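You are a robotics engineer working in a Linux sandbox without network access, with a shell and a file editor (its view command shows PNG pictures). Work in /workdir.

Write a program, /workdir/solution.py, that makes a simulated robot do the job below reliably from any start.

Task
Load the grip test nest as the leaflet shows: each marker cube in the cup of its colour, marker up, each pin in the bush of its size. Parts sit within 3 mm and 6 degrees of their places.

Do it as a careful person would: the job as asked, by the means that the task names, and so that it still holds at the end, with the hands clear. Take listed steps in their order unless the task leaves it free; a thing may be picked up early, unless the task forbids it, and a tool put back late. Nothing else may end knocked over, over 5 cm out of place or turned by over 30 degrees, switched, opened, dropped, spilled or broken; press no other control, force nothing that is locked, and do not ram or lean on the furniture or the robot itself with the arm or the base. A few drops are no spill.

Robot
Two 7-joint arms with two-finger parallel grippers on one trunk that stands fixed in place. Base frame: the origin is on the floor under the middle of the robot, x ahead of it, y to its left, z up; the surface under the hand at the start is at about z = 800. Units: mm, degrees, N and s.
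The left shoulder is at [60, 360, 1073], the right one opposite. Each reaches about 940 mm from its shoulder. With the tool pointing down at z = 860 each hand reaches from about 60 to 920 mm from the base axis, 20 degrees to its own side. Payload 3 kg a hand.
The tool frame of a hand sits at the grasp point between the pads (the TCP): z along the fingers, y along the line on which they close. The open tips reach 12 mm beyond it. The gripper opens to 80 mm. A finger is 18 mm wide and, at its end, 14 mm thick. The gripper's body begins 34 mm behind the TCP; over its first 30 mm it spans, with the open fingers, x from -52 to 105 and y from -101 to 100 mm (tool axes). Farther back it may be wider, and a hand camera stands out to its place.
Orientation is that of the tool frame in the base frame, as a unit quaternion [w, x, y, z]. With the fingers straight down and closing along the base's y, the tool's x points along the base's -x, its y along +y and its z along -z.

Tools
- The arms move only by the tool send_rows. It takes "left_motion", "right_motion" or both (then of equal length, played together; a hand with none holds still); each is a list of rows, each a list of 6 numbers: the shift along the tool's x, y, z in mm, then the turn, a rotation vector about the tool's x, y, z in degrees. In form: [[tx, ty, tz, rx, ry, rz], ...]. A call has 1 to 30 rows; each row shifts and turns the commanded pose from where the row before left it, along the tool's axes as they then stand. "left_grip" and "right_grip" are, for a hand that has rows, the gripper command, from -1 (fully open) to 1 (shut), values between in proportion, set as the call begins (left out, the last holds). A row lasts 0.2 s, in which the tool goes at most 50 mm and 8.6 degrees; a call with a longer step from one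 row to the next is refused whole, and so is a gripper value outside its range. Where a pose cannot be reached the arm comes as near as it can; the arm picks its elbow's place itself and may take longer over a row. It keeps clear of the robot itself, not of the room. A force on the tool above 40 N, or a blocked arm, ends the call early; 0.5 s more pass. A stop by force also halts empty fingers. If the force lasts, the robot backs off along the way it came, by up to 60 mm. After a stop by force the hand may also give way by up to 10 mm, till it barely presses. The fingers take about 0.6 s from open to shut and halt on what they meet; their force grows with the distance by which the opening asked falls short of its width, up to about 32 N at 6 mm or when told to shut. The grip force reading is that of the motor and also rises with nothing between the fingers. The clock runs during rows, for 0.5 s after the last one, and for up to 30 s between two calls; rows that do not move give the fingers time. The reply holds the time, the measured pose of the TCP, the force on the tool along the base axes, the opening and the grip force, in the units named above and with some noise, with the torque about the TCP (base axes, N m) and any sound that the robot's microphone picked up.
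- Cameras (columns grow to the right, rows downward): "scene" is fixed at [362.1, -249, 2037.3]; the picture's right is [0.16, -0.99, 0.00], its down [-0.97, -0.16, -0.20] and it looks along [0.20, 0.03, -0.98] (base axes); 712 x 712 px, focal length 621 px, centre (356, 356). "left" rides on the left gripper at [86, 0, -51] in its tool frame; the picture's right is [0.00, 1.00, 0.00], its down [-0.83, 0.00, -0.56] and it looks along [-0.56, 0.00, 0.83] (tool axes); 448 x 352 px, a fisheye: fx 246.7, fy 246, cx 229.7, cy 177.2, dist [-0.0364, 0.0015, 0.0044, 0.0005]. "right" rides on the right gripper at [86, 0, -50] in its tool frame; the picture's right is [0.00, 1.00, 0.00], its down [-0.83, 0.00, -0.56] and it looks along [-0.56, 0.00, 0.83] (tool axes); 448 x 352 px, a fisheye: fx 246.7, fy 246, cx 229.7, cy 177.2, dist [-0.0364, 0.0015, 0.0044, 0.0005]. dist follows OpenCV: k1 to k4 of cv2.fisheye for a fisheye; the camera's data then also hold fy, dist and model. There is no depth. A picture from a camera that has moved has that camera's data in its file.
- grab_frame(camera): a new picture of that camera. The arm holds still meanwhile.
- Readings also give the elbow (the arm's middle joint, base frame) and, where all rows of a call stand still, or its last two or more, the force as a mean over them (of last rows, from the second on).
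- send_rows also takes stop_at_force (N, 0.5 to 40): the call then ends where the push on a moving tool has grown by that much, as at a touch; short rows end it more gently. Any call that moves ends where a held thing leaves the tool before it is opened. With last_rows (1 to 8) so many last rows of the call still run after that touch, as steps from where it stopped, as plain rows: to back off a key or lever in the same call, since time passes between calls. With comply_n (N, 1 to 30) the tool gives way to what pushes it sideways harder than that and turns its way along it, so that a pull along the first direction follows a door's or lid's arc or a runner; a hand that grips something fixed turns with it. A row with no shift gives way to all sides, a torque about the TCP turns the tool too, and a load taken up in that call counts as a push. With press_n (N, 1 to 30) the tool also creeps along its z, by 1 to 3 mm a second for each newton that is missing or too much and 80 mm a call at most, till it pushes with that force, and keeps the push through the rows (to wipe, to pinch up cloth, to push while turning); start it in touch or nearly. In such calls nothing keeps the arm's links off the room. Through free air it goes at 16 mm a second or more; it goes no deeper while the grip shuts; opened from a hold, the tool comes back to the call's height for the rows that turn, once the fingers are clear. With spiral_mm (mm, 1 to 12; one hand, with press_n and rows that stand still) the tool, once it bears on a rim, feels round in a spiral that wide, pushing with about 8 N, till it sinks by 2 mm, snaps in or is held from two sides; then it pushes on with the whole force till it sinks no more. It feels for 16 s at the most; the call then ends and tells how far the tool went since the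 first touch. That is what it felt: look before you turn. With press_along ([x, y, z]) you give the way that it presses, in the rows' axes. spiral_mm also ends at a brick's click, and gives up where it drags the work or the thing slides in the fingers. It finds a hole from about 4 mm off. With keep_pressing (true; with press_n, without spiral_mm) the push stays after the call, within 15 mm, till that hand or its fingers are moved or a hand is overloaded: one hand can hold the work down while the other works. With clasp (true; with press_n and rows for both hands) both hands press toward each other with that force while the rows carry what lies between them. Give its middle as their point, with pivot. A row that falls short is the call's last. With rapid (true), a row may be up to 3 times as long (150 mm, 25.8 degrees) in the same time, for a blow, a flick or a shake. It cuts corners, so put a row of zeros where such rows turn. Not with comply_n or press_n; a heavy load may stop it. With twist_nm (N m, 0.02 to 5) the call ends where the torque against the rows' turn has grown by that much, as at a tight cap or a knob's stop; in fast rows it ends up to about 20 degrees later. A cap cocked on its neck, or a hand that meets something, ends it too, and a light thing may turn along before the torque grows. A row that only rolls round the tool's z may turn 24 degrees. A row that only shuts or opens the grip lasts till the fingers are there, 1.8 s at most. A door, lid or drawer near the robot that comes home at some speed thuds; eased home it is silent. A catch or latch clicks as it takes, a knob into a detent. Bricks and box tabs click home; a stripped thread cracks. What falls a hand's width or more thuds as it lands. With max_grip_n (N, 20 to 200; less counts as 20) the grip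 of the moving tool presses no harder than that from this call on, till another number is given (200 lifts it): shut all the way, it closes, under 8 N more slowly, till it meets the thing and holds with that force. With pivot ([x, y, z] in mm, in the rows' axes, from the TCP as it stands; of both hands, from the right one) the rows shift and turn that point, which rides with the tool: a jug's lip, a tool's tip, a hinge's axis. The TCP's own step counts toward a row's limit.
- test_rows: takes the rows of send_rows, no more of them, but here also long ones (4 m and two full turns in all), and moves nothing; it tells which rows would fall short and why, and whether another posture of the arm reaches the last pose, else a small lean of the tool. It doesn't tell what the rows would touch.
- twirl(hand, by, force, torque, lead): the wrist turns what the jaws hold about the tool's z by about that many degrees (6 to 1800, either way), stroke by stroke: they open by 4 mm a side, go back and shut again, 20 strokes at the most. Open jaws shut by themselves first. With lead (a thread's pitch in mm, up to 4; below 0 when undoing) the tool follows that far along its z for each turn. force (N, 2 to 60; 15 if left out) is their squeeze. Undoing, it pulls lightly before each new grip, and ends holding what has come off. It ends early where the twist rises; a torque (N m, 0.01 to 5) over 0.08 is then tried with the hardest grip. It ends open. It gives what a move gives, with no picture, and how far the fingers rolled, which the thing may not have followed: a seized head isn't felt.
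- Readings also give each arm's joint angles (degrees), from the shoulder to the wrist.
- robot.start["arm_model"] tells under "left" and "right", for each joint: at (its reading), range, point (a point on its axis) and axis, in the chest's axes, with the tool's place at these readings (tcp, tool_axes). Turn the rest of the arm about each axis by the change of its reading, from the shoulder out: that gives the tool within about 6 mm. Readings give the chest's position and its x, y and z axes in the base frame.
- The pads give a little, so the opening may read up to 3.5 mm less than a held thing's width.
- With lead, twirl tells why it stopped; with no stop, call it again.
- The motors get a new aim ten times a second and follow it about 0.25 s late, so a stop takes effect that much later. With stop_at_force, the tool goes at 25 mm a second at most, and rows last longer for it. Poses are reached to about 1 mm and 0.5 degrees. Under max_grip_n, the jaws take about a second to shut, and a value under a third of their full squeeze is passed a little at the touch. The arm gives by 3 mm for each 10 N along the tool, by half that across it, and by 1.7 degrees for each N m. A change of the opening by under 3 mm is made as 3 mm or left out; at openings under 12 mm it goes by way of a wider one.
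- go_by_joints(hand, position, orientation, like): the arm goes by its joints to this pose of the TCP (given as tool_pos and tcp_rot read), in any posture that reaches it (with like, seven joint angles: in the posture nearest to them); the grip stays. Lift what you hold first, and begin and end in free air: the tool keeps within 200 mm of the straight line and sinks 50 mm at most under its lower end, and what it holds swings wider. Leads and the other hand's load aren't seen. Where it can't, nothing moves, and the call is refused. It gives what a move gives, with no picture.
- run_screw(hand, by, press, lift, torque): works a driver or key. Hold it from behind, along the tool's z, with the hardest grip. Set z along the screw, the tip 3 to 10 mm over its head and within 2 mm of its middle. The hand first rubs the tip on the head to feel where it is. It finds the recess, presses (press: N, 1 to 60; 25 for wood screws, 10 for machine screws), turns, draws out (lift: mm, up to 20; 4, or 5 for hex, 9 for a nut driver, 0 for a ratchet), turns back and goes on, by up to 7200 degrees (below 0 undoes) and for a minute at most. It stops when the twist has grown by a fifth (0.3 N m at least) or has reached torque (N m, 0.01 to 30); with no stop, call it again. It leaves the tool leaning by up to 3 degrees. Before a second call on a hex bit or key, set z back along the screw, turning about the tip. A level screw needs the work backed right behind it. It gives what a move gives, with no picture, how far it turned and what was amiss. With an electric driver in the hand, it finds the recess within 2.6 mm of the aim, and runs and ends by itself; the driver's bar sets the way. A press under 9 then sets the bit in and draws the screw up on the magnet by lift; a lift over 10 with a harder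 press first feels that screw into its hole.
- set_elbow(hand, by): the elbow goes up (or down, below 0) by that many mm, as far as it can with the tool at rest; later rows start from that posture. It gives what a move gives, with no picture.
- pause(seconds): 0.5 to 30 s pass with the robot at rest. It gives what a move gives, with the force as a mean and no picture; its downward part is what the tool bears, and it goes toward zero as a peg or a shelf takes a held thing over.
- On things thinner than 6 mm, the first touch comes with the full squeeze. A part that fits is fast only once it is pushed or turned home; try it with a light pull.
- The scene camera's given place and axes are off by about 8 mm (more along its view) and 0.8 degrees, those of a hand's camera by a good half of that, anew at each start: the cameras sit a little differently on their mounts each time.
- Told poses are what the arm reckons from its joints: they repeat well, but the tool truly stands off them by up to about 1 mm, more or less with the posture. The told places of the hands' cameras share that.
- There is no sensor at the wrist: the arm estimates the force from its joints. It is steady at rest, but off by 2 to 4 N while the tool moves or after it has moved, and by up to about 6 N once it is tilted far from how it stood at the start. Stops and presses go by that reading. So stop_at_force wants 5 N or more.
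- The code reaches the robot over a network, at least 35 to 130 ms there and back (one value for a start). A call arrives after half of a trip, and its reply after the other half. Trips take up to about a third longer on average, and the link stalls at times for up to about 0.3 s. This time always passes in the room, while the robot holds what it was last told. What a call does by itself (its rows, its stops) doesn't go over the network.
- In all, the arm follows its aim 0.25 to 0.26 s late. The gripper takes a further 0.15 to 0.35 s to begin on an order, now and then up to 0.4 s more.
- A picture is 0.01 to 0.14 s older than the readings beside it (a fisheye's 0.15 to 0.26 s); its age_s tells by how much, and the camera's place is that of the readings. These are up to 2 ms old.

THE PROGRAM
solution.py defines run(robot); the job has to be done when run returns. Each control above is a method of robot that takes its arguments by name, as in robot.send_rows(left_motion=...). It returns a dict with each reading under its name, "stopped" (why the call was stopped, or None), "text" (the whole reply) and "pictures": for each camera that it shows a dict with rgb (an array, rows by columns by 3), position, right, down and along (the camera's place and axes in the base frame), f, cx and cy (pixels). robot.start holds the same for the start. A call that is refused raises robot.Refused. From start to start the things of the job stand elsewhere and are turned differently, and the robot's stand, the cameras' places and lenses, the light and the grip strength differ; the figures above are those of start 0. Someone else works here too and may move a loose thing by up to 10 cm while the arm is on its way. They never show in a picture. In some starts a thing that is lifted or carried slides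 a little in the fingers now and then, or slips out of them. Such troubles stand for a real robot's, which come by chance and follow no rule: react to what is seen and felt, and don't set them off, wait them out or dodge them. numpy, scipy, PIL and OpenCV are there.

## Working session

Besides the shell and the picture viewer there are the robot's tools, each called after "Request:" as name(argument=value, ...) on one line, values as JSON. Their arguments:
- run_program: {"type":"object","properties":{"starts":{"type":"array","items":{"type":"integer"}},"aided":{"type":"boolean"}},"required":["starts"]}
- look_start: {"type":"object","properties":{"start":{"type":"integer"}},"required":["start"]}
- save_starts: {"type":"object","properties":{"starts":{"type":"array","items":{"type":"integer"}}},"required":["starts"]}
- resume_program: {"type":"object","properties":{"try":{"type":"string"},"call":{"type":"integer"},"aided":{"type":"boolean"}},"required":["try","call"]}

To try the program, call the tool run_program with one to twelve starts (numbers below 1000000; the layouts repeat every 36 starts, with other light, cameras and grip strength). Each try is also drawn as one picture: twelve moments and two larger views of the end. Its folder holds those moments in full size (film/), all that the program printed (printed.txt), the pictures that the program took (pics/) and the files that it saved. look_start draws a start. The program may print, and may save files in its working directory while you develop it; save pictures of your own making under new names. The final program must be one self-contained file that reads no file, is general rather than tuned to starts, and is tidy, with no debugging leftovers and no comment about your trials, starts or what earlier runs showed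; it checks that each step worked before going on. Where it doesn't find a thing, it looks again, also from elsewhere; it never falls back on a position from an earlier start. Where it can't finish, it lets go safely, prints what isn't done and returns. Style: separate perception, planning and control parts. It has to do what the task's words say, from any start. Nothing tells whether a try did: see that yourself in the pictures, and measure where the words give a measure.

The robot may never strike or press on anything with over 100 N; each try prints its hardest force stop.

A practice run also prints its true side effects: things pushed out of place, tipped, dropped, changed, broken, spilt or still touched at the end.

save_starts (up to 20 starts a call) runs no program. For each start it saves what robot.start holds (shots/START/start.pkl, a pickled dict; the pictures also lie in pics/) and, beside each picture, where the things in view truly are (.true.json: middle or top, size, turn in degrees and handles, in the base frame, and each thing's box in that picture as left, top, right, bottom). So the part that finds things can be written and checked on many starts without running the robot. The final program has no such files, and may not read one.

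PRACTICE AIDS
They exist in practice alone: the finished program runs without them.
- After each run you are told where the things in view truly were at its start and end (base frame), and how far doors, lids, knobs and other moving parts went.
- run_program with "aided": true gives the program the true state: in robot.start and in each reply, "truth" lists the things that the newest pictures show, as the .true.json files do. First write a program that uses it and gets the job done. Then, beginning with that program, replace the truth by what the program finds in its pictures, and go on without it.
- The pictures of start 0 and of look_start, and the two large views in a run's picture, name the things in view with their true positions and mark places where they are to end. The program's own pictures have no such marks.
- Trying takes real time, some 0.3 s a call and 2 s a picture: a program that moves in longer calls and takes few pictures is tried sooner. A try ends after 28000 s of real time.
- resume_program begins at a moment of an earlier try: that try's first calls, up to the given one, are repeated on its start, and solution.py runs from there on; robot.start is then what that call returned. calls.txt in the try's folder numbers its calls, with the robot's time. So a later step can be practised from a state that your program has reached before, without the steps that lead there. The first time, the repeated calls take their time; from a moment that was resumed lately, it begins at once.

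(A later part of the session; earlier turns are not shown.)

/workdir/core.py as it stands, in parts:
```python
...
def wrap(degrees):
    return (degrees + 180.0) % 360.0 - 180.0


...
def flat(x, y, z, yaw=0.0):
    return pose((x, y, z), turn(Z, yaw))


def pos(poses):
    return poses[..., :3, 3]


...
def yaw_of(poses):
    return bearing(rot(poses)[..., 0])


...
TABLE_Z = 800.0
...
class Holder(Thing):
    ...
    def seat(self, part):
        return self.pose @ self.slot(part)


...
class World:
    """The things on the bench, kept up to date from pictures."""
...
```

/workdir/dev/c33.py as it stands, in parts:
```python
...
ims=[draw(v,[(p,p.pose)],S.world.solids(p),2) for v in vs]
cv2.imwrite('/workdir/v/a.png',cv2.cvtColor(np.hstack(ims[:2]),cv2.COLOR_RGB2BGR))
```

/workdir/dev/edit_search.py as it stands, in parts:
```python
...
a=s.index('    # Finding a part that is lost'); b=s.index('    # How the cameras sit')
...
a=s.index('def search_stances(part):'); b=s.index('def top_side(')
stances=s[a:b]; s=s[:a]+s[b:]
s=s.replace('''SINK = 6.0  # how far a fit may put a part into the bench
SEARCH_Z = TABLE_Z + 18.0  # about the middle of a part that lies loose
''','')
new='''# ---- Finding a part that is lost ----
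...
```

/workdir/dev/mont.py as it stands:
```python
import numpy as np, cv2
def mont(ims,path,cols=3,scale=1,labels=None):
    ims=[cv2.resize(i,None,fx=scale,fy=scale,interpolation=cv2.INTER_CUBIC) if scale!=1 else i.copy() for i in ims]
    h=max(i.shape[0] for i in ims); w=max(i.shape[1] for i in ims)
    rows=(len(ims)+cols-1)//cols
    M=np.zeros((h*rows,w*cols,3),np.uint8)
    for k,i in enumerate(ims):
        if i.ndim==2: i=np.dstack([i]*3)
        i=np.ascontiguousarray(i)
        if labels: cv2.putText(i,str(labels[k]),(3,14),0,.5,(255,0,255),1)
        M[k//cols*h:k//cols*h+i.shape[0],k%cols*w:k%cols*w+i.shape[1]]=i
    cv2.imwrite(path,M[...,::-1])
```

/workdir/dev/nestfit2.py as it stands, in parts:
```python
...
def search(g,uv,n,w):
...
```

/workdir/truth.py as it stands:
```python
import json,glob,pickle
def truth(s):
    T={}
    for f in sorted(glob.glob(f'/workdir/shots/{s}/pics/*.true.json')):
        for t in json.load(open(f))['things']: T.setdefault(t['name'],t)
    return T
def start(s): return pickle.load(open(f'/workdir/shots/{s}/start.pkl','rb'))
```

Request:
run_program(starts=[157,158,159,160,161,162,163,164,165,166])

```text
start 157: the program ran to its end; ended at 572 s after 321 calls; force stops 0; side effects: none; picture: runs/036_start157/film.png
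truly, at the start (base frame, mm): grip test nest middle [623.0, -336.0, 827.0], turned -86.0 degrees; blue marker cube middle [707.0, -845.0, 819.0], turned -93.0 degrees; green marker cube middle [586.0, -73.0, 827.0], turned -83.0 degrees; orange marker cube middle [652.0, -65.0, 827.0], turned -83.0 degrees; red marker cube middle [579.0, -7.0, 827.0], turned -84.0 degrees; yellow marker cube middle [644.0, 0.0, 827.0], turned -84.0 degrees; copper pin middle [798.0, 159.0, 836.0], turned -113.0 degrees; steel pin middle [815.0, 198.0, 836.0], turned -113.0 degrees; brass pin middle [831.0, 237.0, 836.0], turned -113.0 degrees; chequered calibration board middle [555.0, 185.0, 807.0], turned -86.0 degrees; parts scale tare button middle [514.0, 335.0, 819.0], slid to -0.0 (shut 0.0, open 2.0); cube rack middle [619.0, -69.0, 811.0], turned -83.0 degrees; blank sheet middle [642.0, -378.0, 800.0], its own corners [[493.0, -273.0, 800.0], [493.0, -483.0, 800.0], [790.0, -483.0, 800.0], [790.0, -273.0, 800.0]], 100% lying open; parts scale middle [600.0, 390.0, 809.0], turned -90.0 degrees; pin block middle [815.0, 198.0, 815.0], turned -113.0 degrees; red stop button middle [885.0, 95.0, 870.0], slid to 0.0 (shut 0.0, open 8.0)
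truly, at the end (base frame, mm): grip test nest middle [623.0, -335.0, 827.0], turned -85.0 degrees; blue marker cube middle [597.0, -337.0, 861.0], turned -40.0 degrees; green marker cube middle [530.0, -282.0, 831.0], turned -70.0 degrees; orange marker cube middle [542.0, -403.0, 831.0], turned -116.0 degrees; red marker cube middle [662.0, -393.0, 845.0], turned -85.0 degrees; yellow marker cube middle [652.0, -271.0, 845.0], turned -54.0 degrees; copper pin middle [719.0, -267.0, 838.0], turned 176.0 degrees; steel pin middle [725.0, -327.0, 838.0], turned -130.0 degrees; brass pin middle [729.0, -387.0, 838.0], turned -175.0 degrees
truly, parts that move: parts scale tare button slides from 0 (shut) to 2 (open) mm: -0 at the start, -0 to -0 on the way, -0 at the end; red stop button slides from 0 (shut) to 8 (open) mm: 0 at the start, 0 to 0 on the way, 0 at the end; console power switch turns from -12 (shut) to 12 (open) degrees: 12 at the start, 12 to 12 on the way, 12 at the end; clear button slides from 0 (shut) to 3 (open) mm: -0 at the start, -0 to -0 on the way, -0 at the end; calibrate button slides from 0 (shut) to 3 (open) mm: -0 at the start, -0 to -0 on the way, -0 at the end; scan button slides from 0 (shut) to 3 (open) mm: -0 at the start, -0 to -0 on the way, -0 at the end; camera dial turns from -45 (shut) to 45 (open) degrees: -45 at the start, -45 to -45 on the way, -45 at the end; small spray bottle trigger turns from 0 (shut) to 20 (open) degrees: -0 at the start, -0 to -0 on the way, -0 at the end
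green: it slipped out of the fingers
copper: it slipped out of the fingers
copper: stopped in row 15 (right hand): the force on the tool changed by as much as was asked; the commanded pose now lies on the row's line, as far along as the tool got
All parts are in the nest.

start 158: the program ran to its end; ended at 521 s after 290 calls; force stops 0; side effects: none; picture: runs/036_start158/film.png
truly, at the start (base frame, mm): grip test nest middle [702.0, -311.0, 827.0], turned -66.0 degrees; blue marker cube middle [757.0, -795.0, 819.0], turned -93.0 degrees; green marker cube middle [659.0, 23.0, 827.0], turned -100.0 degrees; orange marker cube middle [724.0, 11.0, 827.0], turned -100.0 degrees; red marker cube middle [670.0, 88.0, 827.0], turned -101.0 degrees; yellow marker cube middle [735.0, 76.0, 827.0], turned -101.0 degrees; copper pin middle [705.0, 225.0, 836.0], turned -127.0 degrees; steel pin middle [730.0, 259.0, 836.0], turned -127.0 degrees; brass pin middle [755.0, 292.0, 836.0], turned -127.0 degrees; chequered calibration board middle [605.0, 235.0, 807.0], turned -86.0 degrees; parts scale tare button middle [564.0, 385.0, 819.0], slid to -0.0 (shut 0.0, open 2.0); pin block middle [730.0, 259.0, 815.0], turned -127.0 degrees; parts scale middle [650.0, 440.0, 809.0], turned -90.0 degrees; blank sheet middle [692.0, -328.0, 800.0], its own corners [[543.0, -223.0, 800.0], [543.0, -433.0, 800.0], [840.0, -433.0, 800.0], [840.0, -223.0, 800.0]], 100% lying open; sponge middle [840.0, 450.0, 816.0]; cube rack middle [691.0, 17.0, 811.0], turned -100.0 degrees
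truly, at the end (base frame, mm): grip test nest middle [705.0, -308.0, 827.0], turned -65.0 degrees; blue marker cube middle [682.0, -318.0, 861.0], turned -20.0 degrees; green marker cube middle [600.0, -289.0, 831.0], turned -50.0 degrees; orange marker cube middle [653.0, -399.0, 831.0], turned -95.0 degrees; red marker cube middle [763.0, -348.0, 845.0], turned -66.0 degrees; yellow marker cube middle [710.0, -237.0, 845.0], turned -35.0 degrees; copper pin middle [771.0, -210.0, 838.0], turned 115.0 degrees; steel pin middle [798.0, -264.0, 838.0], turned 131.0 degrees; brass pin middle [823.0, -319.0, 838.0], turned 147.0 degrees
truly, parts that move: parts scale tare button slides from 0 (shut) to 2 (open) mm: -0 at the start, -0 to -0 on the way, -0 at the end; console power switch turns from -12 (shut) to 12 (open) degrees: 12 at the start, 12 to 12 on the way, 12 at the end; clear button slides from 0 (shut) to 3 (open) mm: -0 at the start, -0 to -0 on the way, -0 at the end; scan button slides from 0 (shut) to 3 (open) mm: -0 at the start, -0 to -0 on the way, -0 at the end; red stop button slides from 0 (shut) to 8 (open) mm: 0 at the start, 0 to 0 on the way, 0 at the end; calibrate button slides from 0 (shut) to 3 (open) mm: -0 at the start, -0 to -0 on the way, -0 at the end; camera dial turns from -45 (shut) to 45 (open) degrees: -45 at the start, -45 to -45 on the way, -45 at the end
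green: it did not come to rest at the height of its place
green: it did not come to rest at the height of its place
All parts are in the nest.

start 159: the program ran to its end; ended at 738 s after 419 calls; force stops 0; side effects: none; picture: runs/036_start159/film.png
truly, at the start (base frame, mm): grip test nest middle [642.0, -256.0, 827.0], turned -70.0 degrees; blue marker cube middle [707.0, -745.0, 819.0], turned -93.0 degrees; green marker cube middle [496.0, 52.0, 827.0], turned -79.0 degrees; orange marker cube middle [561.0, 65.0, 827.0], turned -79.0 degrees; red marker cube middle [484.0, 117.0, 827.0], turned -80.0 degrees; yellow marker cube middle [548.0, 129.0, 827.0], turned -80.0 degrees; copper pin middle [794.0, 271.0, 836.0], turned -122.0 degrees; steel pin middle [816.0, 306.0, 836.0], turned -122.0 degrees; brass pin middle [838.0, 342.0, 836.0], turned -122.0 degrees; chequered calibration board middle [555.0, 285.0, 807.0], turned -86.0 degrees; cube rack middle [528.0, 58.0, 811.0], turned -79.0 degrees; blank sheet middle [642.0, -278.0, 800.0], its own corners [[494.0, -173.0, 800.0], [494.0, -383.0, 800.0], [790.0, -383.0, 800.0], [790.0, -173.0, 800.0]], 100% lying open; parts scale tare button middle [514.0, 435.0, 819.0], slid to -0.0 (shut 0.0, open 2.0); parts scale middle [600.0, 490.0, 809.0], turned -90.0 degrees; console power switch middle [882.0, 10.0, 853.0], turned to 12.0 degrees (shut -12.0, open 12.0); pin block middle [816.0, 306.0, 815.0], turned -122.0 degrees
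truly, at the end (base frame, mm): grip test nest middle [642.0, -256.0, 827.0], turned -69.0 degrees; blue marker cube middle [619.0, -265.0, 861.0], turned -24.0 degrees; green marker cube middle [540.0, -230.0, 831.0], turned -54.0 degrees; orange marker cube middle [583.0, -345.0, 831.0], turned -99.0 degrees; red marker cube middle [697.0, -300.0, 845.0], turned -69.0 degrees; yellow marker cube middle [654.0, -187.0, 845.0], turned -39.0 degrees; copper pin middle [716.0, -163.0, 838.0], turned 166.0 degrees; steel pin middle [738.0, -219.0, 838.0], turned -84.0 degrees; brass pin middle [759.0, -276.0, 838.0], turned 164.0 degrees; parts scale tare button middle [514.0, 435.0, 819.0], slid to -0.0 (shut 0.0, open 2.0); parts scale middle [600.0, 490.0, 809.0], turned -90.0 degrees
truly, parts that move: parts scale tare button slides from 0 (shut) to 2 (open) mm: -0 at the start, -0 to -0 on the way, -0 at the end; console power switch turns from -12 (shut) to 12 (open) degrees: 12 at the start, 12 to 12 on the way, 12 at the end; clear button slides from 0 (shut) to 3 (open) mm: -0 at the start, -0 to -0 on the way, -0 at the end; scan button slides from 0 (shut) to 3 (open) mm: -0 at the start, -0 to -0 on the way, -0 at the end; red stop button slides from 0 (shut) to 8 (open) mm: 0 at the start, 0 to 0 on the way, 0 at the end; calibrate button slides from 0 (shut) to 3 (open) mm: -0 at the start, -0 to -0 on the way, -0 at the end; clamp wheel turns from 0 (shut) to 360 (open) degrees: 350 at the start, 350 to 350 on the way, 350 at the end; camera dial turns from -45 (shut) to 45 (open) degrees: -45 at the start, -45 to -45 on the way, -45 at the end
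blue: it slipped out of the fingers
green: it slipped out of the fingers
copper: it slipped out of the fingers
copper: it slipped out of the fingers
copper: it slipped out of the fingers
brass: it slipped out of the fingers
All parts are in the nest.

start 160: the program ran to its end; ended at 490 s after 263 calls; force stops 0; side effects: none; picture: runs/036_start160/film.png
truly, at the start (base frame, mm): grip test nest middle [744.0, -382.0, 827.0], turned -119.0 degrees; blue marker cube middle [807.0, -845.0, 819.0], turned -93.0 degrees; green marker cube middle [572.0, -84.0, 827.0], turned -95.0 degrees; orange marker cube middle [638.0, -89.0, 827.0], turned -95.0 degrees; red marker cube middle [578.0, -18.0, 827.0], turned -96.0 degrees; yellow marker cube middle [644.0, -24.0, 827.0], turned -96.0 degrees; copper pin middle [828.0, 171.0, 836.0], turned -78.0 degrees; steel pin middle [819.0, 212.0, 836.0], turned -78.0 degrees; brass pin middle [810.0, 253.0, 836.0], turned -78.0 degrees; chequered calibration board middle [655.0, 185.0, 807.0], turned -86.0 degrees; parts scale tare button middle [614.0, 335.0, 819.0], slid to -0.0 (shut 0.0, open 2.0); pin block middle [819.0, 212.0, 815.0], turned -78.0 degrees; parts scale middle [700.0, 390.0, 809.0], turned -90.0 degrees; cube rack middle [605.0, -87.0, 811.0], turned -95.0 degrees; red stop button middle [985.0, 95.0, 870.0], slid to 0.0 (shut 0.0, open 8.0); scan button middle [978.0, 40.0, 852.0], slid to -0.0 (shut 0.0, open 3.0)
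truly, at the end (base frame, mm): grip test nest middle [744.0, -380.0, 827.0], turned -119.0 degrees; blue marker cube middle [722.0, -367.0, 861.0], turned -74.0 degrees; green marker cube middle [698.0, -284.0, 831.0], turned -104.0 degrees; orange marker cube middle [639.0, -391.0, 831.0], turned -149.0 degrees; red marker cube middle [746.0, -450.0, 845.0], turned -119.0 degrees; yellow marker cube middle [804.0, -343.0, 845.0], turned -89.0 degrees; copper pin middle [863.0, -376.0, 838.0], turned -89.0 degrees; steel pin middle [834.0, -430.0, 838.0], turned -104.0 degrees; brass pin middle [805.0, -482.0, 838.0], turned -150.0 degrees
truly, parts that move: parts scale tare button slides from 0 (shut) to 2 (open) mm: -0 at the start, -0 to -0 on the way, -0 at the end; red stop button slides from 0 (shut) to 8 (open) mm: 0 at the start, 0 to 0 on the way, 0 at the end; scan button slides from 0 (shut) to 3 (open) mm: -0 at the start, -0 to -0 on the way, -0 at the end; console power switch turns from -12 (shut) to 12 (open) degrees: 12 at the start, 12 to 12 on the way, 12 at the end; clear button slides from 0 (shut) to 3 (open) mm: -0 at the start, -0 to -0 on the way, -0 at the end; calibrate button slides from 0 (shut) to 3 (open) mm: -0 at the start, -0 to -0 on the way, -0 at the end; clamp wheel turns from 0 (shut) to 360 (open) degrees: 350 at the start, 350 to 350 on the way, 350 at the end
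All parts are in the nest.

start 161: the program ran to its end; ended at 415 s after 221 calls; force stops 0; side effects: none; picture: runs/036_start161/film.png
truly, at the start (base frame, mm): grip test nest middle [639.0, -333.0, 827.0], turned -76.0 degrees; blue marker cube middle [707.0, -845.0, 819.0], turned -93.0 degrees; green marker cube middle [464.0, -58.0, 827.0], turned -99.0 degrees; orange marker cube middle [529.0, -68.0, 827.0], turned -99.0 degrees; red marker cube middle [474.0, 7.0, 827.0], turned -100.0 degrees; yellow marker cube middle [539.0, -3.0, 827.0], turned -100.0 degrees; copper pin middle [783.0, 37.0, 836.0], turned -87.0 degrees; steel pin middle [781.0, 79.0, 836.0], turned -87.0 degrees; brass pin middle [779.0, 121.0, 836.0], turned -87.0 degrees; chequered calibration board middle [555.0, 185.0, 807.0], turned -86.0 degrees; pin block middle [781.0, 79.0, 815.0], turned -87.0 degrees; red stop button middle [885.0, 95.0, 870.0], slid to 0.0 (shut 0.0, open 8.0); blank sheet middle [642.0, -378.0, 800.0], its own corners [[494.0, -273.0, 800.0], [494.0, -483.0, 800.0], [790.0, -483.0, 800.0], [790.0, -273.0, 800.0]], 100% lying open; parts scale tare button middle [514.0, 335.0, 819.0], slid to -0.0 (shut 0.0, open 2.0); scan button middle [878.0, 40.0, 852.0], slid to -0.0 (shut 0.0, open 3.0); parts scale middle [600.0, 390.0, 809.0], turned -90.0 degrees
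truly, at the end (base frame, mm): grip test nest middle [639.0, -332.0, 827.0], turned -76.0 degrees; blue marker cube middle [615.0, -338.0, 861.0], turned -31.0 degrees; green marker cube middle [540.0, -294.0, 831.0], turned -60.0 degrees; orange marker cube middle [571.0, -412.0, 831.0], turned -105.0 degrees; red marker cube middle [689.0, -382.0, 845.0], turned -76.0 degrees; yellow marker cube middle [658.0, -264.0, 845.0], turned -45.0 degrees; copper pin middle [723.0, -248.0, 838.0], turned -135.0 degrees; steel pin middle [738.0, -307.0, 838.0], turned 134.0 degrees; brass pin middle [753.0, -365.0, 838.0], turned 149.0 degrees
truly, parts that move: red stop button slides from 0 (shut) to 8 (open) mm: 0 at the start, 0 to 0 on the way, 0 at the end; parts scale tare button slides from 0 (shut) to 2 (open) mm: -0 at the start, -0 to -0 on the way, -0 at the end; scan button slides from 0 (shut) to 3 (open) mm: -0 at the start, -0 to -0 on the way, -0 at the end; console power switch turns from -12 (shut) to 12 (open) degrees: 12 at the start, 12 to 12 on the way, 12 at the end; clear button slides from 0 (shut) to 3 (open) mm: -0 at the start, -0 to -0 on the way, -0 at the end; calibrate button slides from 0 (shut) to 3 (open) mm: -0 at the start, -0 to -0 on the way, -0 at the end; camera dial turns from -45 (shut) to 45 (open) degrees: -45 at the start, -45 to -45 on the way, -45 at the end
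copper: it did not come to rest at the height of its place
All parts are in the nest.

start 162: the program ran to its end; ended at 405 s after 218 calls; force stops 0; side effects: none; picture: runs/036_start162/film.png
truly, at the start (base frame, mm): grip test nest middle [648.0, -411.0, 827.0], turned -112.0 degrees; blue marker cube middle [707.0, -895.0, 819.0], turned -93.0 degrees; green marker cube middle [668.0, -88.0, 827.0], turned -101.0 degrees; orange marker cube middle [733.0, -101.0, 827.0], turned -101.0 degrees; red marker cube middle [681.0, -24.0, 827.0], turned -102.0 degrees; yellow marker cube middle [746.0, -37.0, 827.0], turned -102.0 degrees; copper pin middle [771.0, 73.0, 836.0], turned -100.0 degrees; steel pin middle [778.0, 114.0, 836.0], turned -100.0 degrees; brass pin middle [785.0, 155.0, 836.0], turned -100.0 degrees; chequered calibration board middle [555.0, 135.0, 807.0], turned -86.0 degrees; parts scale tare button middle [514.0, 285.0, 819.0], slid to -0.0 (shut 0.0, open 2.0); parts scale middle [600.0, 340.0, 809.0], turned -90.0 degrees; pin block middle [778.0, 114.0, 815.0], turned -100.0 degrees; cube rack middle [701.0, -95.0, 811.0], turned -101.0 degrees; blank sheet middle [642.0, -428.0, 800.0], its own corners [[493.0, -323.0, 800.0], [493.0, -533.0, 800.0], [790.0, -533.0, 800.0], [790.0, -323.0, 800.0]], 100% lying open; sponge middle [790.0, 350.0, 816.0]
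truly, at the end (base frame, mm): grip test nest middle [648.0, -411.0, 827.0], turned -112.0 degrees; blue marker cube middle [625.0, -401.0, 861.0], turned -67.0 degrees; green marker cube middle [590.0, -322.0, 831.0], turned -97.0 degrees; orange marker cube middle [544.0, -435.0, 831.0], turned -142.0 degrees; red marker cube middle [658.0, -480.0, 845.0], turned -112.0 degrees; yellow marker cube middle [703.0, -367.0, 845.0], turned -82.0 degrees; copper pin middle [766.0, -393.0, 838.0], turned -158.0 degrees; steel pin middle [743.0, -449.0, 838.0], turned -51.0 degrees; brass pin middle [720.0, -505.0, 838.0], turned -52.0 degrees
truly, parts that move: parts scale tare button slides from 0 (shut) to 2 (open) mm: -0 at the start, -0 to -0 on the way, -0 at the end; console power switch turns from -12 (shut) to 12 (open) degrees: 12 at the start, 12 to 12 on the way, 12 at the end; clear button slides from 0 (shut) to 3 (open) mm: -0 at the start, -0 to -0 on the way, -0 at the end; red stop button slides from 0 (shut) to 8 (open) mm: 0 at the start, 0 to 0 on the way, 0 at the end; scan button slides from 0 (shut) to 3 (open) mm: -0 at the start, -0 to -0 on the way, -0 at the end; calibrate button slides from 0 (shut) to 3 (open) mm: -0 at the start, -0 to -0 on the way, -0 at the end; clamp wheel turns from 0 (shut) to 360 (open) degrees: 350 at the start, 350 to 350 on the way, 350 at the end; camera dial turns from -45 (shut) to 45 (open) degrees: -45 at the start, -45 to -45 on the way, -45 at the end
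All parts are in the nest.

start 163: the program ran to its end; ended at 510 s after 284 calls; force stops 0; side effects: none; picture: runs/036_start163/film.png
truly, at the start (base frame, mm): grip test nest middle [665.0, -198.0, 827.0], turned -97.0 degrees; blue marker cube middle [757.0, -695.0, 819.0], turned -93.0 degrees; green marker cube middle [611.0, 49.0, 827.0], turned -92.0 degrees; orange marker cube middle [676.0, 46.0, 827.0], turned -92.0 degrees; red marker cube middle [613.0, 115.0, 827.0], turned -93.0 degrees; yellow marker cube middle [679.0, 112.0, 827.0], turned -93.0 degrees; copper pin middle [793.0, 267.0, 836.0], turned -97.0 degrees; steel pin middle [798.0, 309.0, 836.0], turned -97.0 degrees; brass pin middle [803.0, 351.0, 836.0], turned -97.0 degrees; blank sheet middle [692.0, -228.0, 800.0], its own corners [[544.0, -123.0, 800.0], [544.0, -333.0, 800.0], [840.0, -333.0, 800.0], [840.0, -123.0, 800.0]], 100% lying open; chequered calibration board middle [605.0, 335.0, 807.0], turned -86.0 degrees; cube rack middle [644.0, 47.0, 811.0], turned -92.0 degrees; parts scale tare button middle [564.0, 485.0, 819.0], slid to -0.0 (shut 0.0, open 2.0); pin block middle [798.0, 309.0, 815.0], turned -97.0 degrees; parts scale middle [650.0, 540.0, 809.0], turned -90.0 degrees; drop area sheet middle [687.0, -501.0, 800.0], its own corners [[539.0, -396.0, 800.0], [539.0, -606.0, 800.0], [835.0, -606.0, 800.0], [835.0, -396.0, 800.0]], 100% lying open
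truly, at the end (base frame, mm): grip test nest middle [664.0, -198.0, 827.0], turned -97.0 degrees; blue marker cube middle [638.0, -194.0, 861.0], turned -52.0 degrees; green marker cube middle [585.0, -127.0, 831.0], turned -82.0 degrees; orange marker cube middle [571.0, -247.0, 831.0], turned -127.0 degrees; red marker cube middle [691.0, -262.0, 845.0], turned -97.0 degrees; yellow marker cube middle [706.0, -141.0, 845.0], turned -67.0 degrees; copper pin middle [773.0, -151.0, 838.0], turned -179.0 degrees; steel pin middle [766.0, -210.0, 838.0], turned 157.0 degrees; brass pin middle [759.0, -270.0, 838.0], turned 45.0 degrees; parts scale tare button middle [564.0, 485.0, 819.0], slid to -0.0 (shut 0.0, open 2.0)
truly, parts that move: parts scale tare button slides from 0 (shut) to 2 (open) mm: -0 at the start, -0 to -0 on the way, -0 at the end; console power switch turns from -12 (shut) to 12 (open) degrees: 12 at the start, 12 to 12 on the way, 12 at the end; clear button slides from 0 (shut) to 3 (open) mm: -0 at the start, -0 to -0 on the way, -0 at the end; calibrate button slides from 0 (shut) to 3 (open) mm: -0 at the start, -0 to -0 on the way, -0 at the end; scan button slides from 0 (shut) to 3 (open) mm: -0 at the start, -0 to -0 on the way, -0 at the end; red stop button slides from 0 (shut) to 8 (open) mm: 0 at the start, 0 to 0 on the way, 0 at the end; camera dial turns from -45 (shut) to 45 (open) degrees: -45 at the start, -45 to -45 on the way, -45 at the end
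copper: it slipped out of the fingers
brass: it slipped out of the fingers
All parts are in the nest.

start 164: the program ran to its end; ended at 490 s after 262 calls; force stops 0; side effects: none; picture: runs/036_start164/film.png
truly, at the start (base frame, mm): grip test nest middle [738.0, -335.0, 827.0], turned -89.0 degrees; blue marker cube middle [807.0, -795.0, 819.0], turned -93.0 degrees; green marker cube middle [578.0, -68.0, 827.0], turned -112.0 degrees; orange marker cube middle [639.0, -93.0, 827.0], turned -112.0 degrees; red marker cube middle [603.0, -7.0, 827.0], turned -113.0 degrees; yellow marker cube middle [664.0, -32.0, 827.0], turned -113.0 degrees; copper pin middle [848.0, 177.0, 836.0], turned -62.0 degrees; steel pin middle [828.0, 214.0, 836.0], turned -62.0 degrees; brass pin middle [808.0, 251.0, 836.0], turned -62.0 degrees; chequered calibration board middle [655.0, 235.0, 807.0], turned -86.0 degrees; blank sheet middle [742.0, -328.0, 800.0], its own corners [[593.0, -223.0, 800.0], [593.0, -433.0, 800.0], [890.0, -433.0, 800.0], [890.0, -223.0, 800.0]], 100% lying open; cube rack middle [609.0, -80.0, 811.0], turned -112.0 degrees; pin block middle [828.0, 214.0, 815.0], turned -62.0 degrees; parts scale tare button middle [614.0, 385.0, 819.0], slid to -0.0 (shut 0.0, open 2.0); drop area sheet middle [737.0, -601.0, 800.0], its own corners [[588.0, -496.0, 800.0], [588.0, -706.0, 800.0], [885.0, -706.0, 800.0], [885.0, -496.0, 800.0]], 100% lying open; parts scale middle [700.0, 440.0, 809.0], turned -90.0 degrees
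truly, at the end (base frame, mm): grip test nest middle [738.0, -335.0, 827.0], turned -89.0 degrees; blue marker cube middle [712.0, -335.0, 861.0], turned -44.0 degrees; green marker cube middle [650.0, -275.0, 831.0], turned -74.0 degrees; orange marker cube middle [652.0, -398.0, 831.0], turned -119.0 degrees; red marker cube middle [773.0, -395.0, 845.0], turned -89.0 degrees; yellow marker cube middle [772.0, -273.0, 845.0], turned -59.0 degrees; copper pin middle [839.0, -273.0, 838.0], turned -59.0 degrees; steel pin middle [840.0, -333.0, 838.0], turned -104.0 degrees; brass pin middle [841.0, -394.0, 838.0], turned -119.0 degrees
truly, parts that move: parts scale tare button slides from 0 (shut) to 2 (open) mm: -0 at the start, -0 to -0 on the way, -0 at the end; console power switch turns from -12 (shut) to 12 (open) degrees: 12 at the start, 12 to 12 on the way, 12 at the end; clear button slides from 0 (shut) to 3 (open) mm: -0 at the start, -0 to -0 on the way, -0 at the end; calibrate button slides from 0 (shut) to 3 (open) mm: -0 at the start, -0 to -0 on the way, -0 at the end; red stop button slides from 0 (shut) to 8 (open) mm: 0 at the start, 0 to 0 on the way, 0 at the end; scan button slides from 0 (shut) to 3 (open) mm: -0 at the start, -0 to -0 on the way, -0 at the end; camera dial turns from -45 (shut) to 45 (open) degrees: -45 at the start, -45 to -45 on the way, -45 at the end
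All parts are in the nest.

start 165: the program ran to its end; ended at 487 s after 268 calls; force stops 0; side effects: none; picture: runs/036_start165/film.png
truly, at the start (base frame, mm): grip test nest middle [772.0, -313.0, 827.0], turned -88.0 degrees; blue marker cube middle [807.0, -795.0, 819.0], turned -93.0 degrees; green marker cube middle [732.0, -19.0, 827.0], turned -85.0 degrees; orange marker cube middle [797.0, -12.0, 827.0], turned -85.0 degrees; red marker cube middle [725.0, 47.0, 827.0], turned -86.0 degrees; yellow marker cube middle [791.0, 53.0, 827.0], turned -86.0 degrees; copper pin middle [762.0, 186.0, 836.0], turned -104.0 degrees; steel pin middle [772.0, 226.0, 836.0], turned -104.0 degrees; brass pin middle [782.0, 267.0, 836.0], turned -104.0 degrees; chequered calibration board middle [655.0, 235.0, 807.0], turned -86.0 degrees; parts scale tare button middle [614.0, 385.0, 819.0], slid to -0.0 (shut 0.0, open 2.0); pin block middle [772.0, 226.0, 815.0], turned -104.0 degrees; parts scale middle [700.0, 440.0, 809.0], turned -90.0 degrees; blank sheet middle [742.0, -328.0, 800.0], its own corners [[593.0, -223.0, 800.0], [593.0, -433.0, 800.0], [890.0, -433.0, 800.0], [890.0, -223.0, 800.0]], 100% lying open; cube rack middle [764.0, -16.0, 811.0], turned -85.0 degrees
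truly, at the end (base frame, mm): grip test nest middle [772.0, -312.0, 827.0], turned -88.0 degrees; blue marker cube middle [746.0, -313.0, 861.0], turned -43.0 degrees; green marker cube middle [684.0, -253.0, 831.0], turned -73.0 degrees; orange marker cube middle [687.0, -375.0, 831.0], turned -118.0 degrees; red marker cube middle [809.0, -371.0, 845.0], turned -88.0 degrees; yellow marker cube middle [806.0, -250.0, 845.0], turned -59.0 degrees; copper pin middle [873.0, -249.0, 838.0], turned -163.0 degrees; steel pin middle [875.0, -309.0, 838.0], turned -178.0 degrees; brass pin middle [876.0, -369.0, 838.0], turned -163.0 degrees
truly, parts that move: parts scale tare button slides from 0 (shut) to 2 (open) mm: -0 at the start, -0 to -0 on the way, -0 at the end; console power switch turns from -12 (shut) to 12 (open) degrees: 12 at the start, 12 to 12 on the way, 12 at the end; clear button slides from 0 (shut) to 3 (open) mm: -0 at the start, -0 to -0 on the way, -0 at the end; scan button slides from 0 (shut) to 3 (open) mm: -0 at the start, -0 to -0 on the way, -0 at the end; calibrate button slides from 0 (shut) to 3 (open) mm: -0 at the start, -0 to -0 on the way, -0 at the end; red stop button slides from 0 (shut) to 8 (open) mm: 0 at the start, 0 to 0 on the way, 0 at the end; camera dial turns from -45 (shut) to 45 (open) degrees: -45 at the start, -45 to -45 on the way, -45 at the end
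All parts are in the nest.

start 166: the program ran to its end; ended at 480 s after 261 calls; force stops 0; side effects: none; picture: runs/036_start166/film.png
truly, at the start (base frame, mm): grip test nest middle [667.0, -365.0, 827.0], turned -95.0 degrees; blue marker cube middle [707.0, -845.0, 819.0], turned -93.0 degrees; green marker cube middle [646.0, -54.0, 827.0], turned -101.0 degrees; orange marker cube middle [711.0, -67.0, 827.0], turned -101.0 degrees; red marker cube middle [659.0, 11.0, 827.0], turned -102.0 degrees; yellow marker cube middle [723.0, -2.0, 827.0], turned -102.0 degrees; copper pin middle [756.0, 179.0, 836.0], turned -91.0 degrees; steel pin middle [757.0, 221.0, 836.0], turned -91.0 degrees; brass pin middle [758.0, 263.0, 836.0], turned -91.0 degrees; chequered calibration board middle [555.0, 185.0, 807.0], turned -86.0 degrees; pin block middle [757.0, 221.0, 815.0], turned -91.0 degrees; blank sheet middle [642.0, -378.0, 800.0], its own corners [[493.0, -273.0, 800.0], [493.0, -483.0, 800.0], [790.0, -483.0, 800.0], [790.0, -273.0, 800.0]], 100% lying open; red stop button middle [885.0, 95.0, 870.0], slid to 0.0 (shut 0.0, open 8.0); parts scale tare button middle [514.0, 335.0, 819.0], slid to -0.0 (shut 0.0, open 2.0); cube rack middle [678.0, -60.0, 811.0], turned -101.0 degrees; scan button middle [878.0, 40.0, 852.0], slid to -0.0 (shut 0.0, open 3.0)
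truly, at the end (base frame, mm): grip test nest middle [669.0, -364.0, 827.0], turned -94.0 degrees; blue marker cube middle [643.0, -363.0, 861.0], turned -49.0 degrees; green marker cube middle [586.0, -297.0, 831.0], turned -78.0 degrees; orange marker cube middle [579.0, -420.0, 831.0], turned -123.0 degrees; red marker cube middle [700.0, -427.0, 845.0], turned -94.0 degrees; yellow marker cube middle [707.0, -305.0, 845.0], turned -64.0 degrees; copper pin middle [775.0, -311.0, 838.0], turned -19.0 degrees; steel pin middle [771.0, -371.0, 838.0], turned -123.0 degrees; brass pin middle [767.0, -431.0, 838.0], turned -169.0 degrees
truly, parts that move: red stop button slides from 0 (shut) to 8 (open) mm: 0 at the start, 0 to 0 on the way, 0 at the end; parts scale tare button slides from 0 (shut) to 2 (open) mm: -0 at the start, -0 to -0 on the way, -0 at the end; scan button slides from 0 (shut) to 3 (open) mm: -0 at the start, -0 to -0 on the way, -0 at the end; console power switch turns from -12 (shut) to 12 (open) degrees: 12 at the start, 12 to 12 on the way, 12 at the end; clear button slides from 0 (shut) to 3 (open) mm: -0 at the start, -0 to -0 on the way, -0 at the end; calibrate button slides from 0 (shut) to 3 (open) mm: -0 at the start, -0 to -0 on the way, -0 at the end; camera dial turns from -45 (shut) to 45 (open) degrees: -45 at the start, -45 to -45 on the way, -45 at the end
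All parts are in the nest.
```

```bash
cd /workdir/dev; export OMP_NUM_THREADS=1; cat > endcheck.py <<'E'
from util import *
# nest x y yaw | blue green orange red yellow (x y z yaw) | copper steel brass (x y z)
R={157:"623 -335 -85|597 -337 861 -40|530 -282 831 -70|542 -403 831 -116|662 -393 845 -85|652 -271 845 -54|719 -267 838|725 -327 838|729 -387 838",
158:"705 -308 -65|682 -318 861 -20|600 -289 831 -50|653 -399 831 -95|763 -348 845 -66|710 -237 845 -35|771 -210 838|798 -264 838|823 -319 838",
159:"642 -256 -69|619 -265 861 -24|540 -230 831 -54|583 -345 831 -99|697 -300 845 -69|654 -187 845 -39|716 -163 838|738 -219 838|759 -276 838",
160:"744 -380 -119|722 -367 861 -74|698 -284 831 -104|639 -391 831 -149|746 -450 845 -119|804 -343 845 -89|863 -376 838|834 -430 838|805 -482 838",
161:"639 -332 -76|615 -338 861 -31|540 -294 831 -60|571 -412 831 -105|689 -382 845 -76|658 -264 845 -45|723 -248 838|738 -307 838|753 -365 838",
162:"648 -411 -112|625 -401 861 -67|590 -322 831 -97|544 -435 831 -142|658 -480 845 -112|703 -367 845 -82|766 -393 838|743 -449 838|720 -505 838",
163:"664 -198 -97|638 -194 861 -52|585 -127 831 -82|571 -247 831 -127|691 -262 845 -97|706 -141 845 -67|773 -151 838|766 -210 838|759 -270 838",
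164:"738 -335 -89|712 -335 861 -44|650 -275 831 -74|652 -398 831 -119|773 -395 845 -89|772 -273 845 -59|839 -273 838|840 -333 838|841 -394 838",
165:"772 -312 -88|746 -313 861 -43|684 -253 831 -73|687 -375 831 -118|809 -371 845 -88|806 -250 845 -59|873 -249 838|875 -309 838|876 -369 838",
166:"669 -364 -94|643 -363 861 -49|586 -297 831 -78|579 -420 831 -123|700 -427 845 -94|707 -305 845 -64|775 -311 838|771 -371 838|767 -431 838"}
W=World(); P={p.name:p for p in W.parts}
for s,t in R.items():
    r=[np.array(a.split(),float) for a in t.split('|')]; W.nest.pose=flat(r[0][0],r[0][1],TABLE_Z,r[0][2]); d=[];a=[]
    for n,v in zip('blue green orange red yellow copper steel brass'.split(),r[1:]):
        S=W.nest.seat(P[n]); d.append(np.linalg.norm(pos(S)-v[:3]))
        if len(v)>3: a.append(abs(wrap(yaw_of(S)-v[3])))
    print(s,'worst %.1f mm, %.0f deg'%(max(d),max(a)))
ims=[]
for s in R:
    im=cv2.imread('/workdir/runs/036_start%d/film.png'%s); f=sorted(glob.glob('/workdir/runs/036_start%d/film/*'%s))
    if s==157: print(f[-4:])
    g=[x for x in f if re.search(r'/\d+',x[-30:])]; im=cv2.imread(g[-1] if g else f[-1]); im=cv2.resize(im,(400,400),interpolation=cv2.INTER_AREA)
    cv2.putText(im,str(s),(5,25),0,0.8,(0,0,255),2); ims.append(im)
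cv2.imwrite('/workdir/v/a.png',np.vstack([np.hstack(ims[:5]),np.hstack(ims[5:])]))
E
timeout 100 python endcheck.py
```

```text
157 worst 1.7 mm, 1 deg
158 worst 1.6 mm, 1 deg
159 worst 1.1 mm, 0 deg
160 worst 1.2 mm, 0 deg
161 worst 1.3 mm, 1 deg
162 worst 1.1 mm, 0 deg
163 worst 1.2 mm, 0 deg
164 worst 1.6 mm, 0 deg
165 worst 1.2 mm, 1 deg
166 worst 1.8 mm, 1 deg
['/workdir/runs/036_start157/film/08_409s.png', '/workdir/runs/036_start157/film/09_457s.png', '/workdir/runs/036_start157/film/10_510s.png', '/workdir/runs/036_start157/film/11_572s.png']
```

View /workdir/v/a.png

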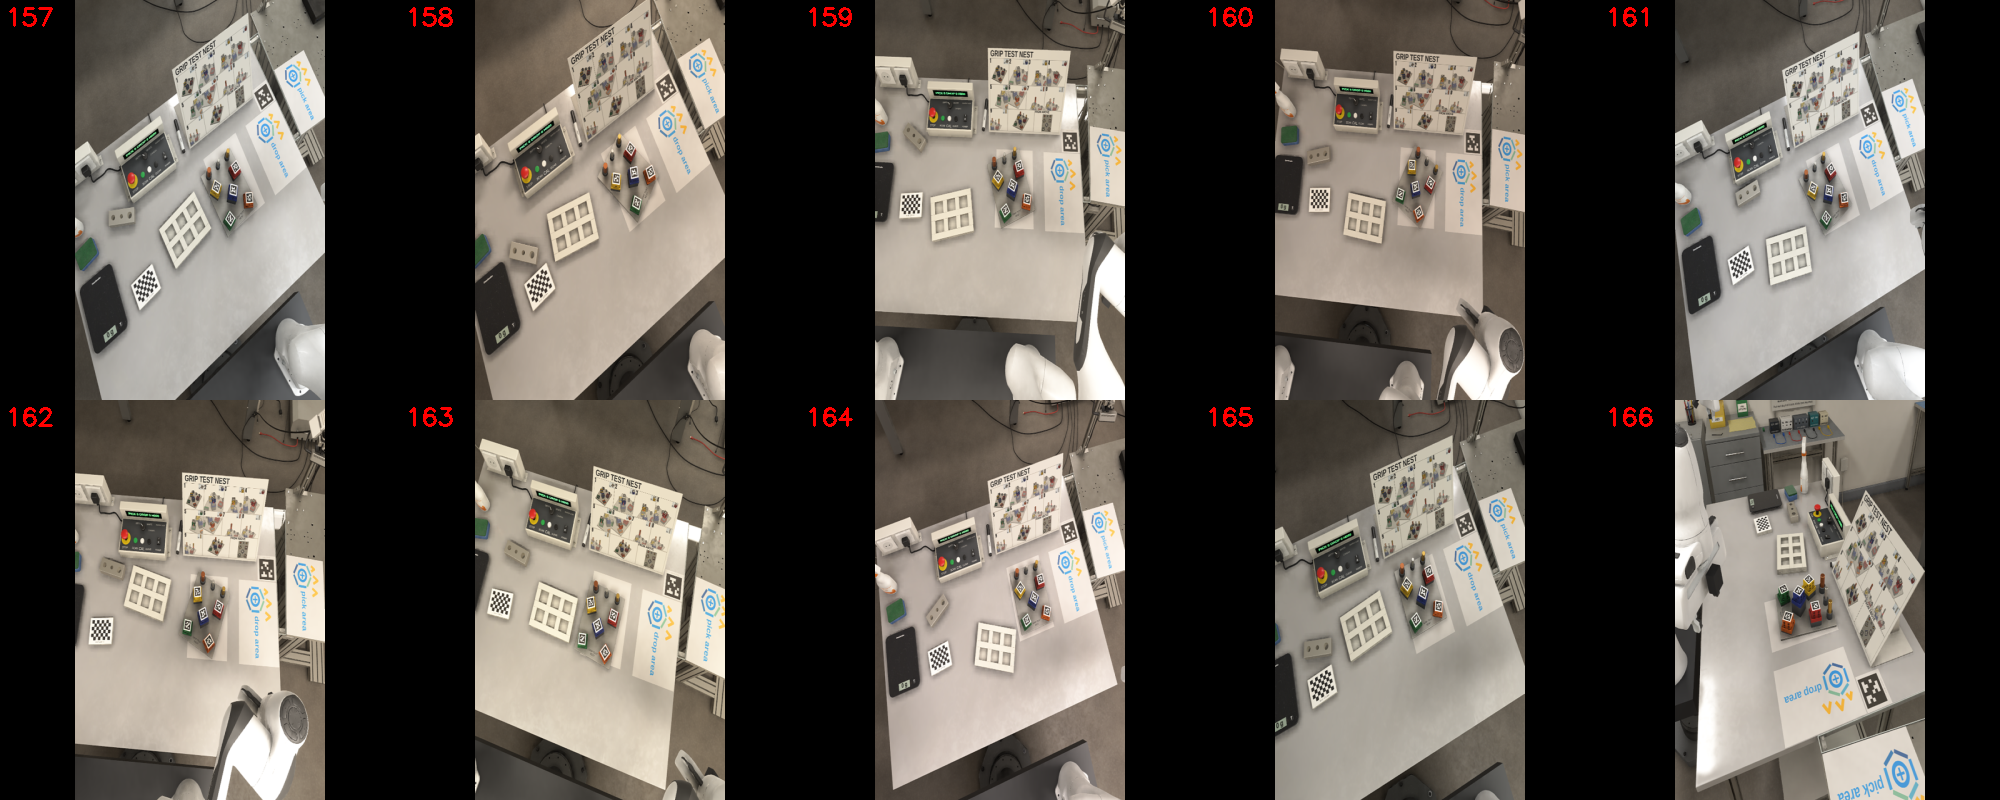

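```bash
cd /workdir/dev; cat > enddiff.py <<'E'
import cv2,glob,numpy as np
ims=[]
for s in range(157,167):
    f=sorted(glob.glob('/workdir/runs/036_start%d/film/[0-9]*.png'%s)); a,b=(cv2.cvtColor(cv2.imread(x),cv2.COLOR_BGR2GRAY) for x in (f[0],f[-1]))
    im=np.dstack([b,b,a]); w=im.shape[1]; im=cv2.resize(im[:,int(w*.18):int(w*.82)],(300,470),interpolation=cv2.INTER_AREA)
    cv2.putText(im,str(s),(5,25),0,0.8,(0,255,255),2); ims.append(im)
cv2.imwrite('/workdir/v/a.png',np.vstack([np.hstack(ims[:5]),np.hstack(ims[5:])]))
E
python enddiff.py; cd ..; cmp solution.py runs/036_start166/solution.py && echo same-as-tried; grep -nEi "start [0-9]|earlier run|trial run|practice|seed|runs? showed|tuned|imwrite|imread|np\.load|print\(" solution.py; awk 'length>100' solution.py | wc -l; wc -l solution.py; grep -h "copper: stopped" -c runs/036_start157/printed.txt; grep -n "stopped" runs/036_start157/calls.txt | wc -l; cat runs/036_*/printed.txt | sort | uniq -c | cut -c1-110
```

```text
same-as-tried
2302:                print(f"Trying again: {setback}")
2506:                print(f"{part.name}: {setback}")
2523:            print(f"{part.name}: making room by taking out", ", ".join(b.name for b in blockers))
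2541:                print(f"{part.name}: {trouble}")
2562:            print(f"Stopping: {setback}")
2568:        print(f"Not done. Not in the nest: {names}." if names else "All parts are in the nest.")
0
2572 solution.py
1
0
     10 All parts are in the nest.
      1 blue: it slipped out of the fingers
      2 brass: it slipped out of the fingers
      1 copper: it did not come to rest at the height of its place
      5 copper: it slipped out of the fingers
      1 copper: stopped in row 15 (right hand): the force on the tool changed by as much as was asked; the com
      2 green: it did not come to rest at the height of its place
      2 green: it slipped out of the fingers
```

View /workdir/v/a.png

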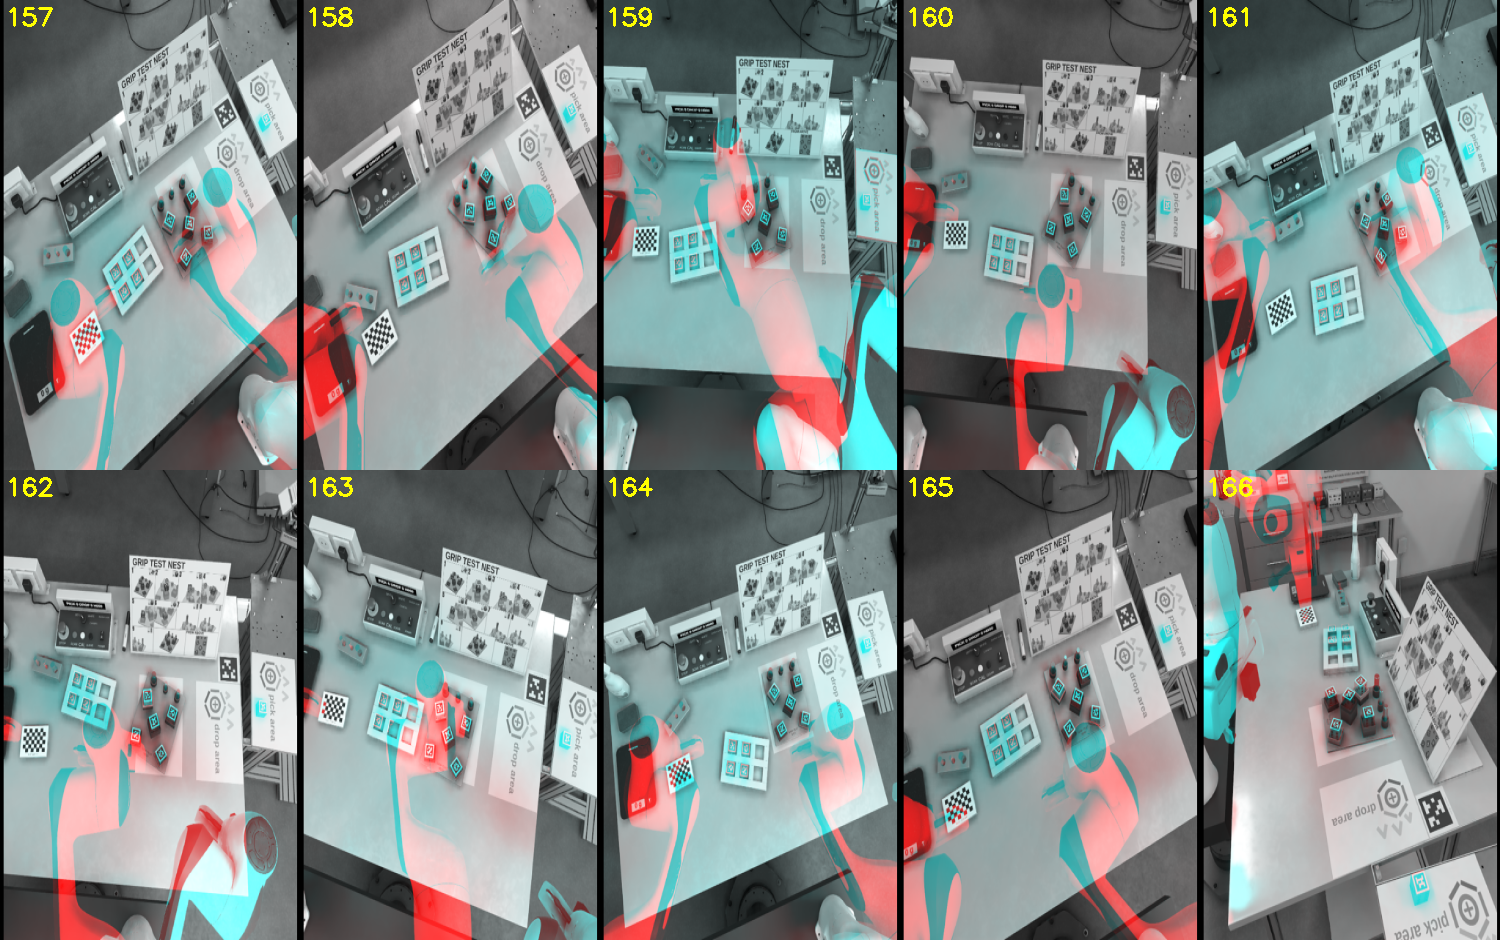

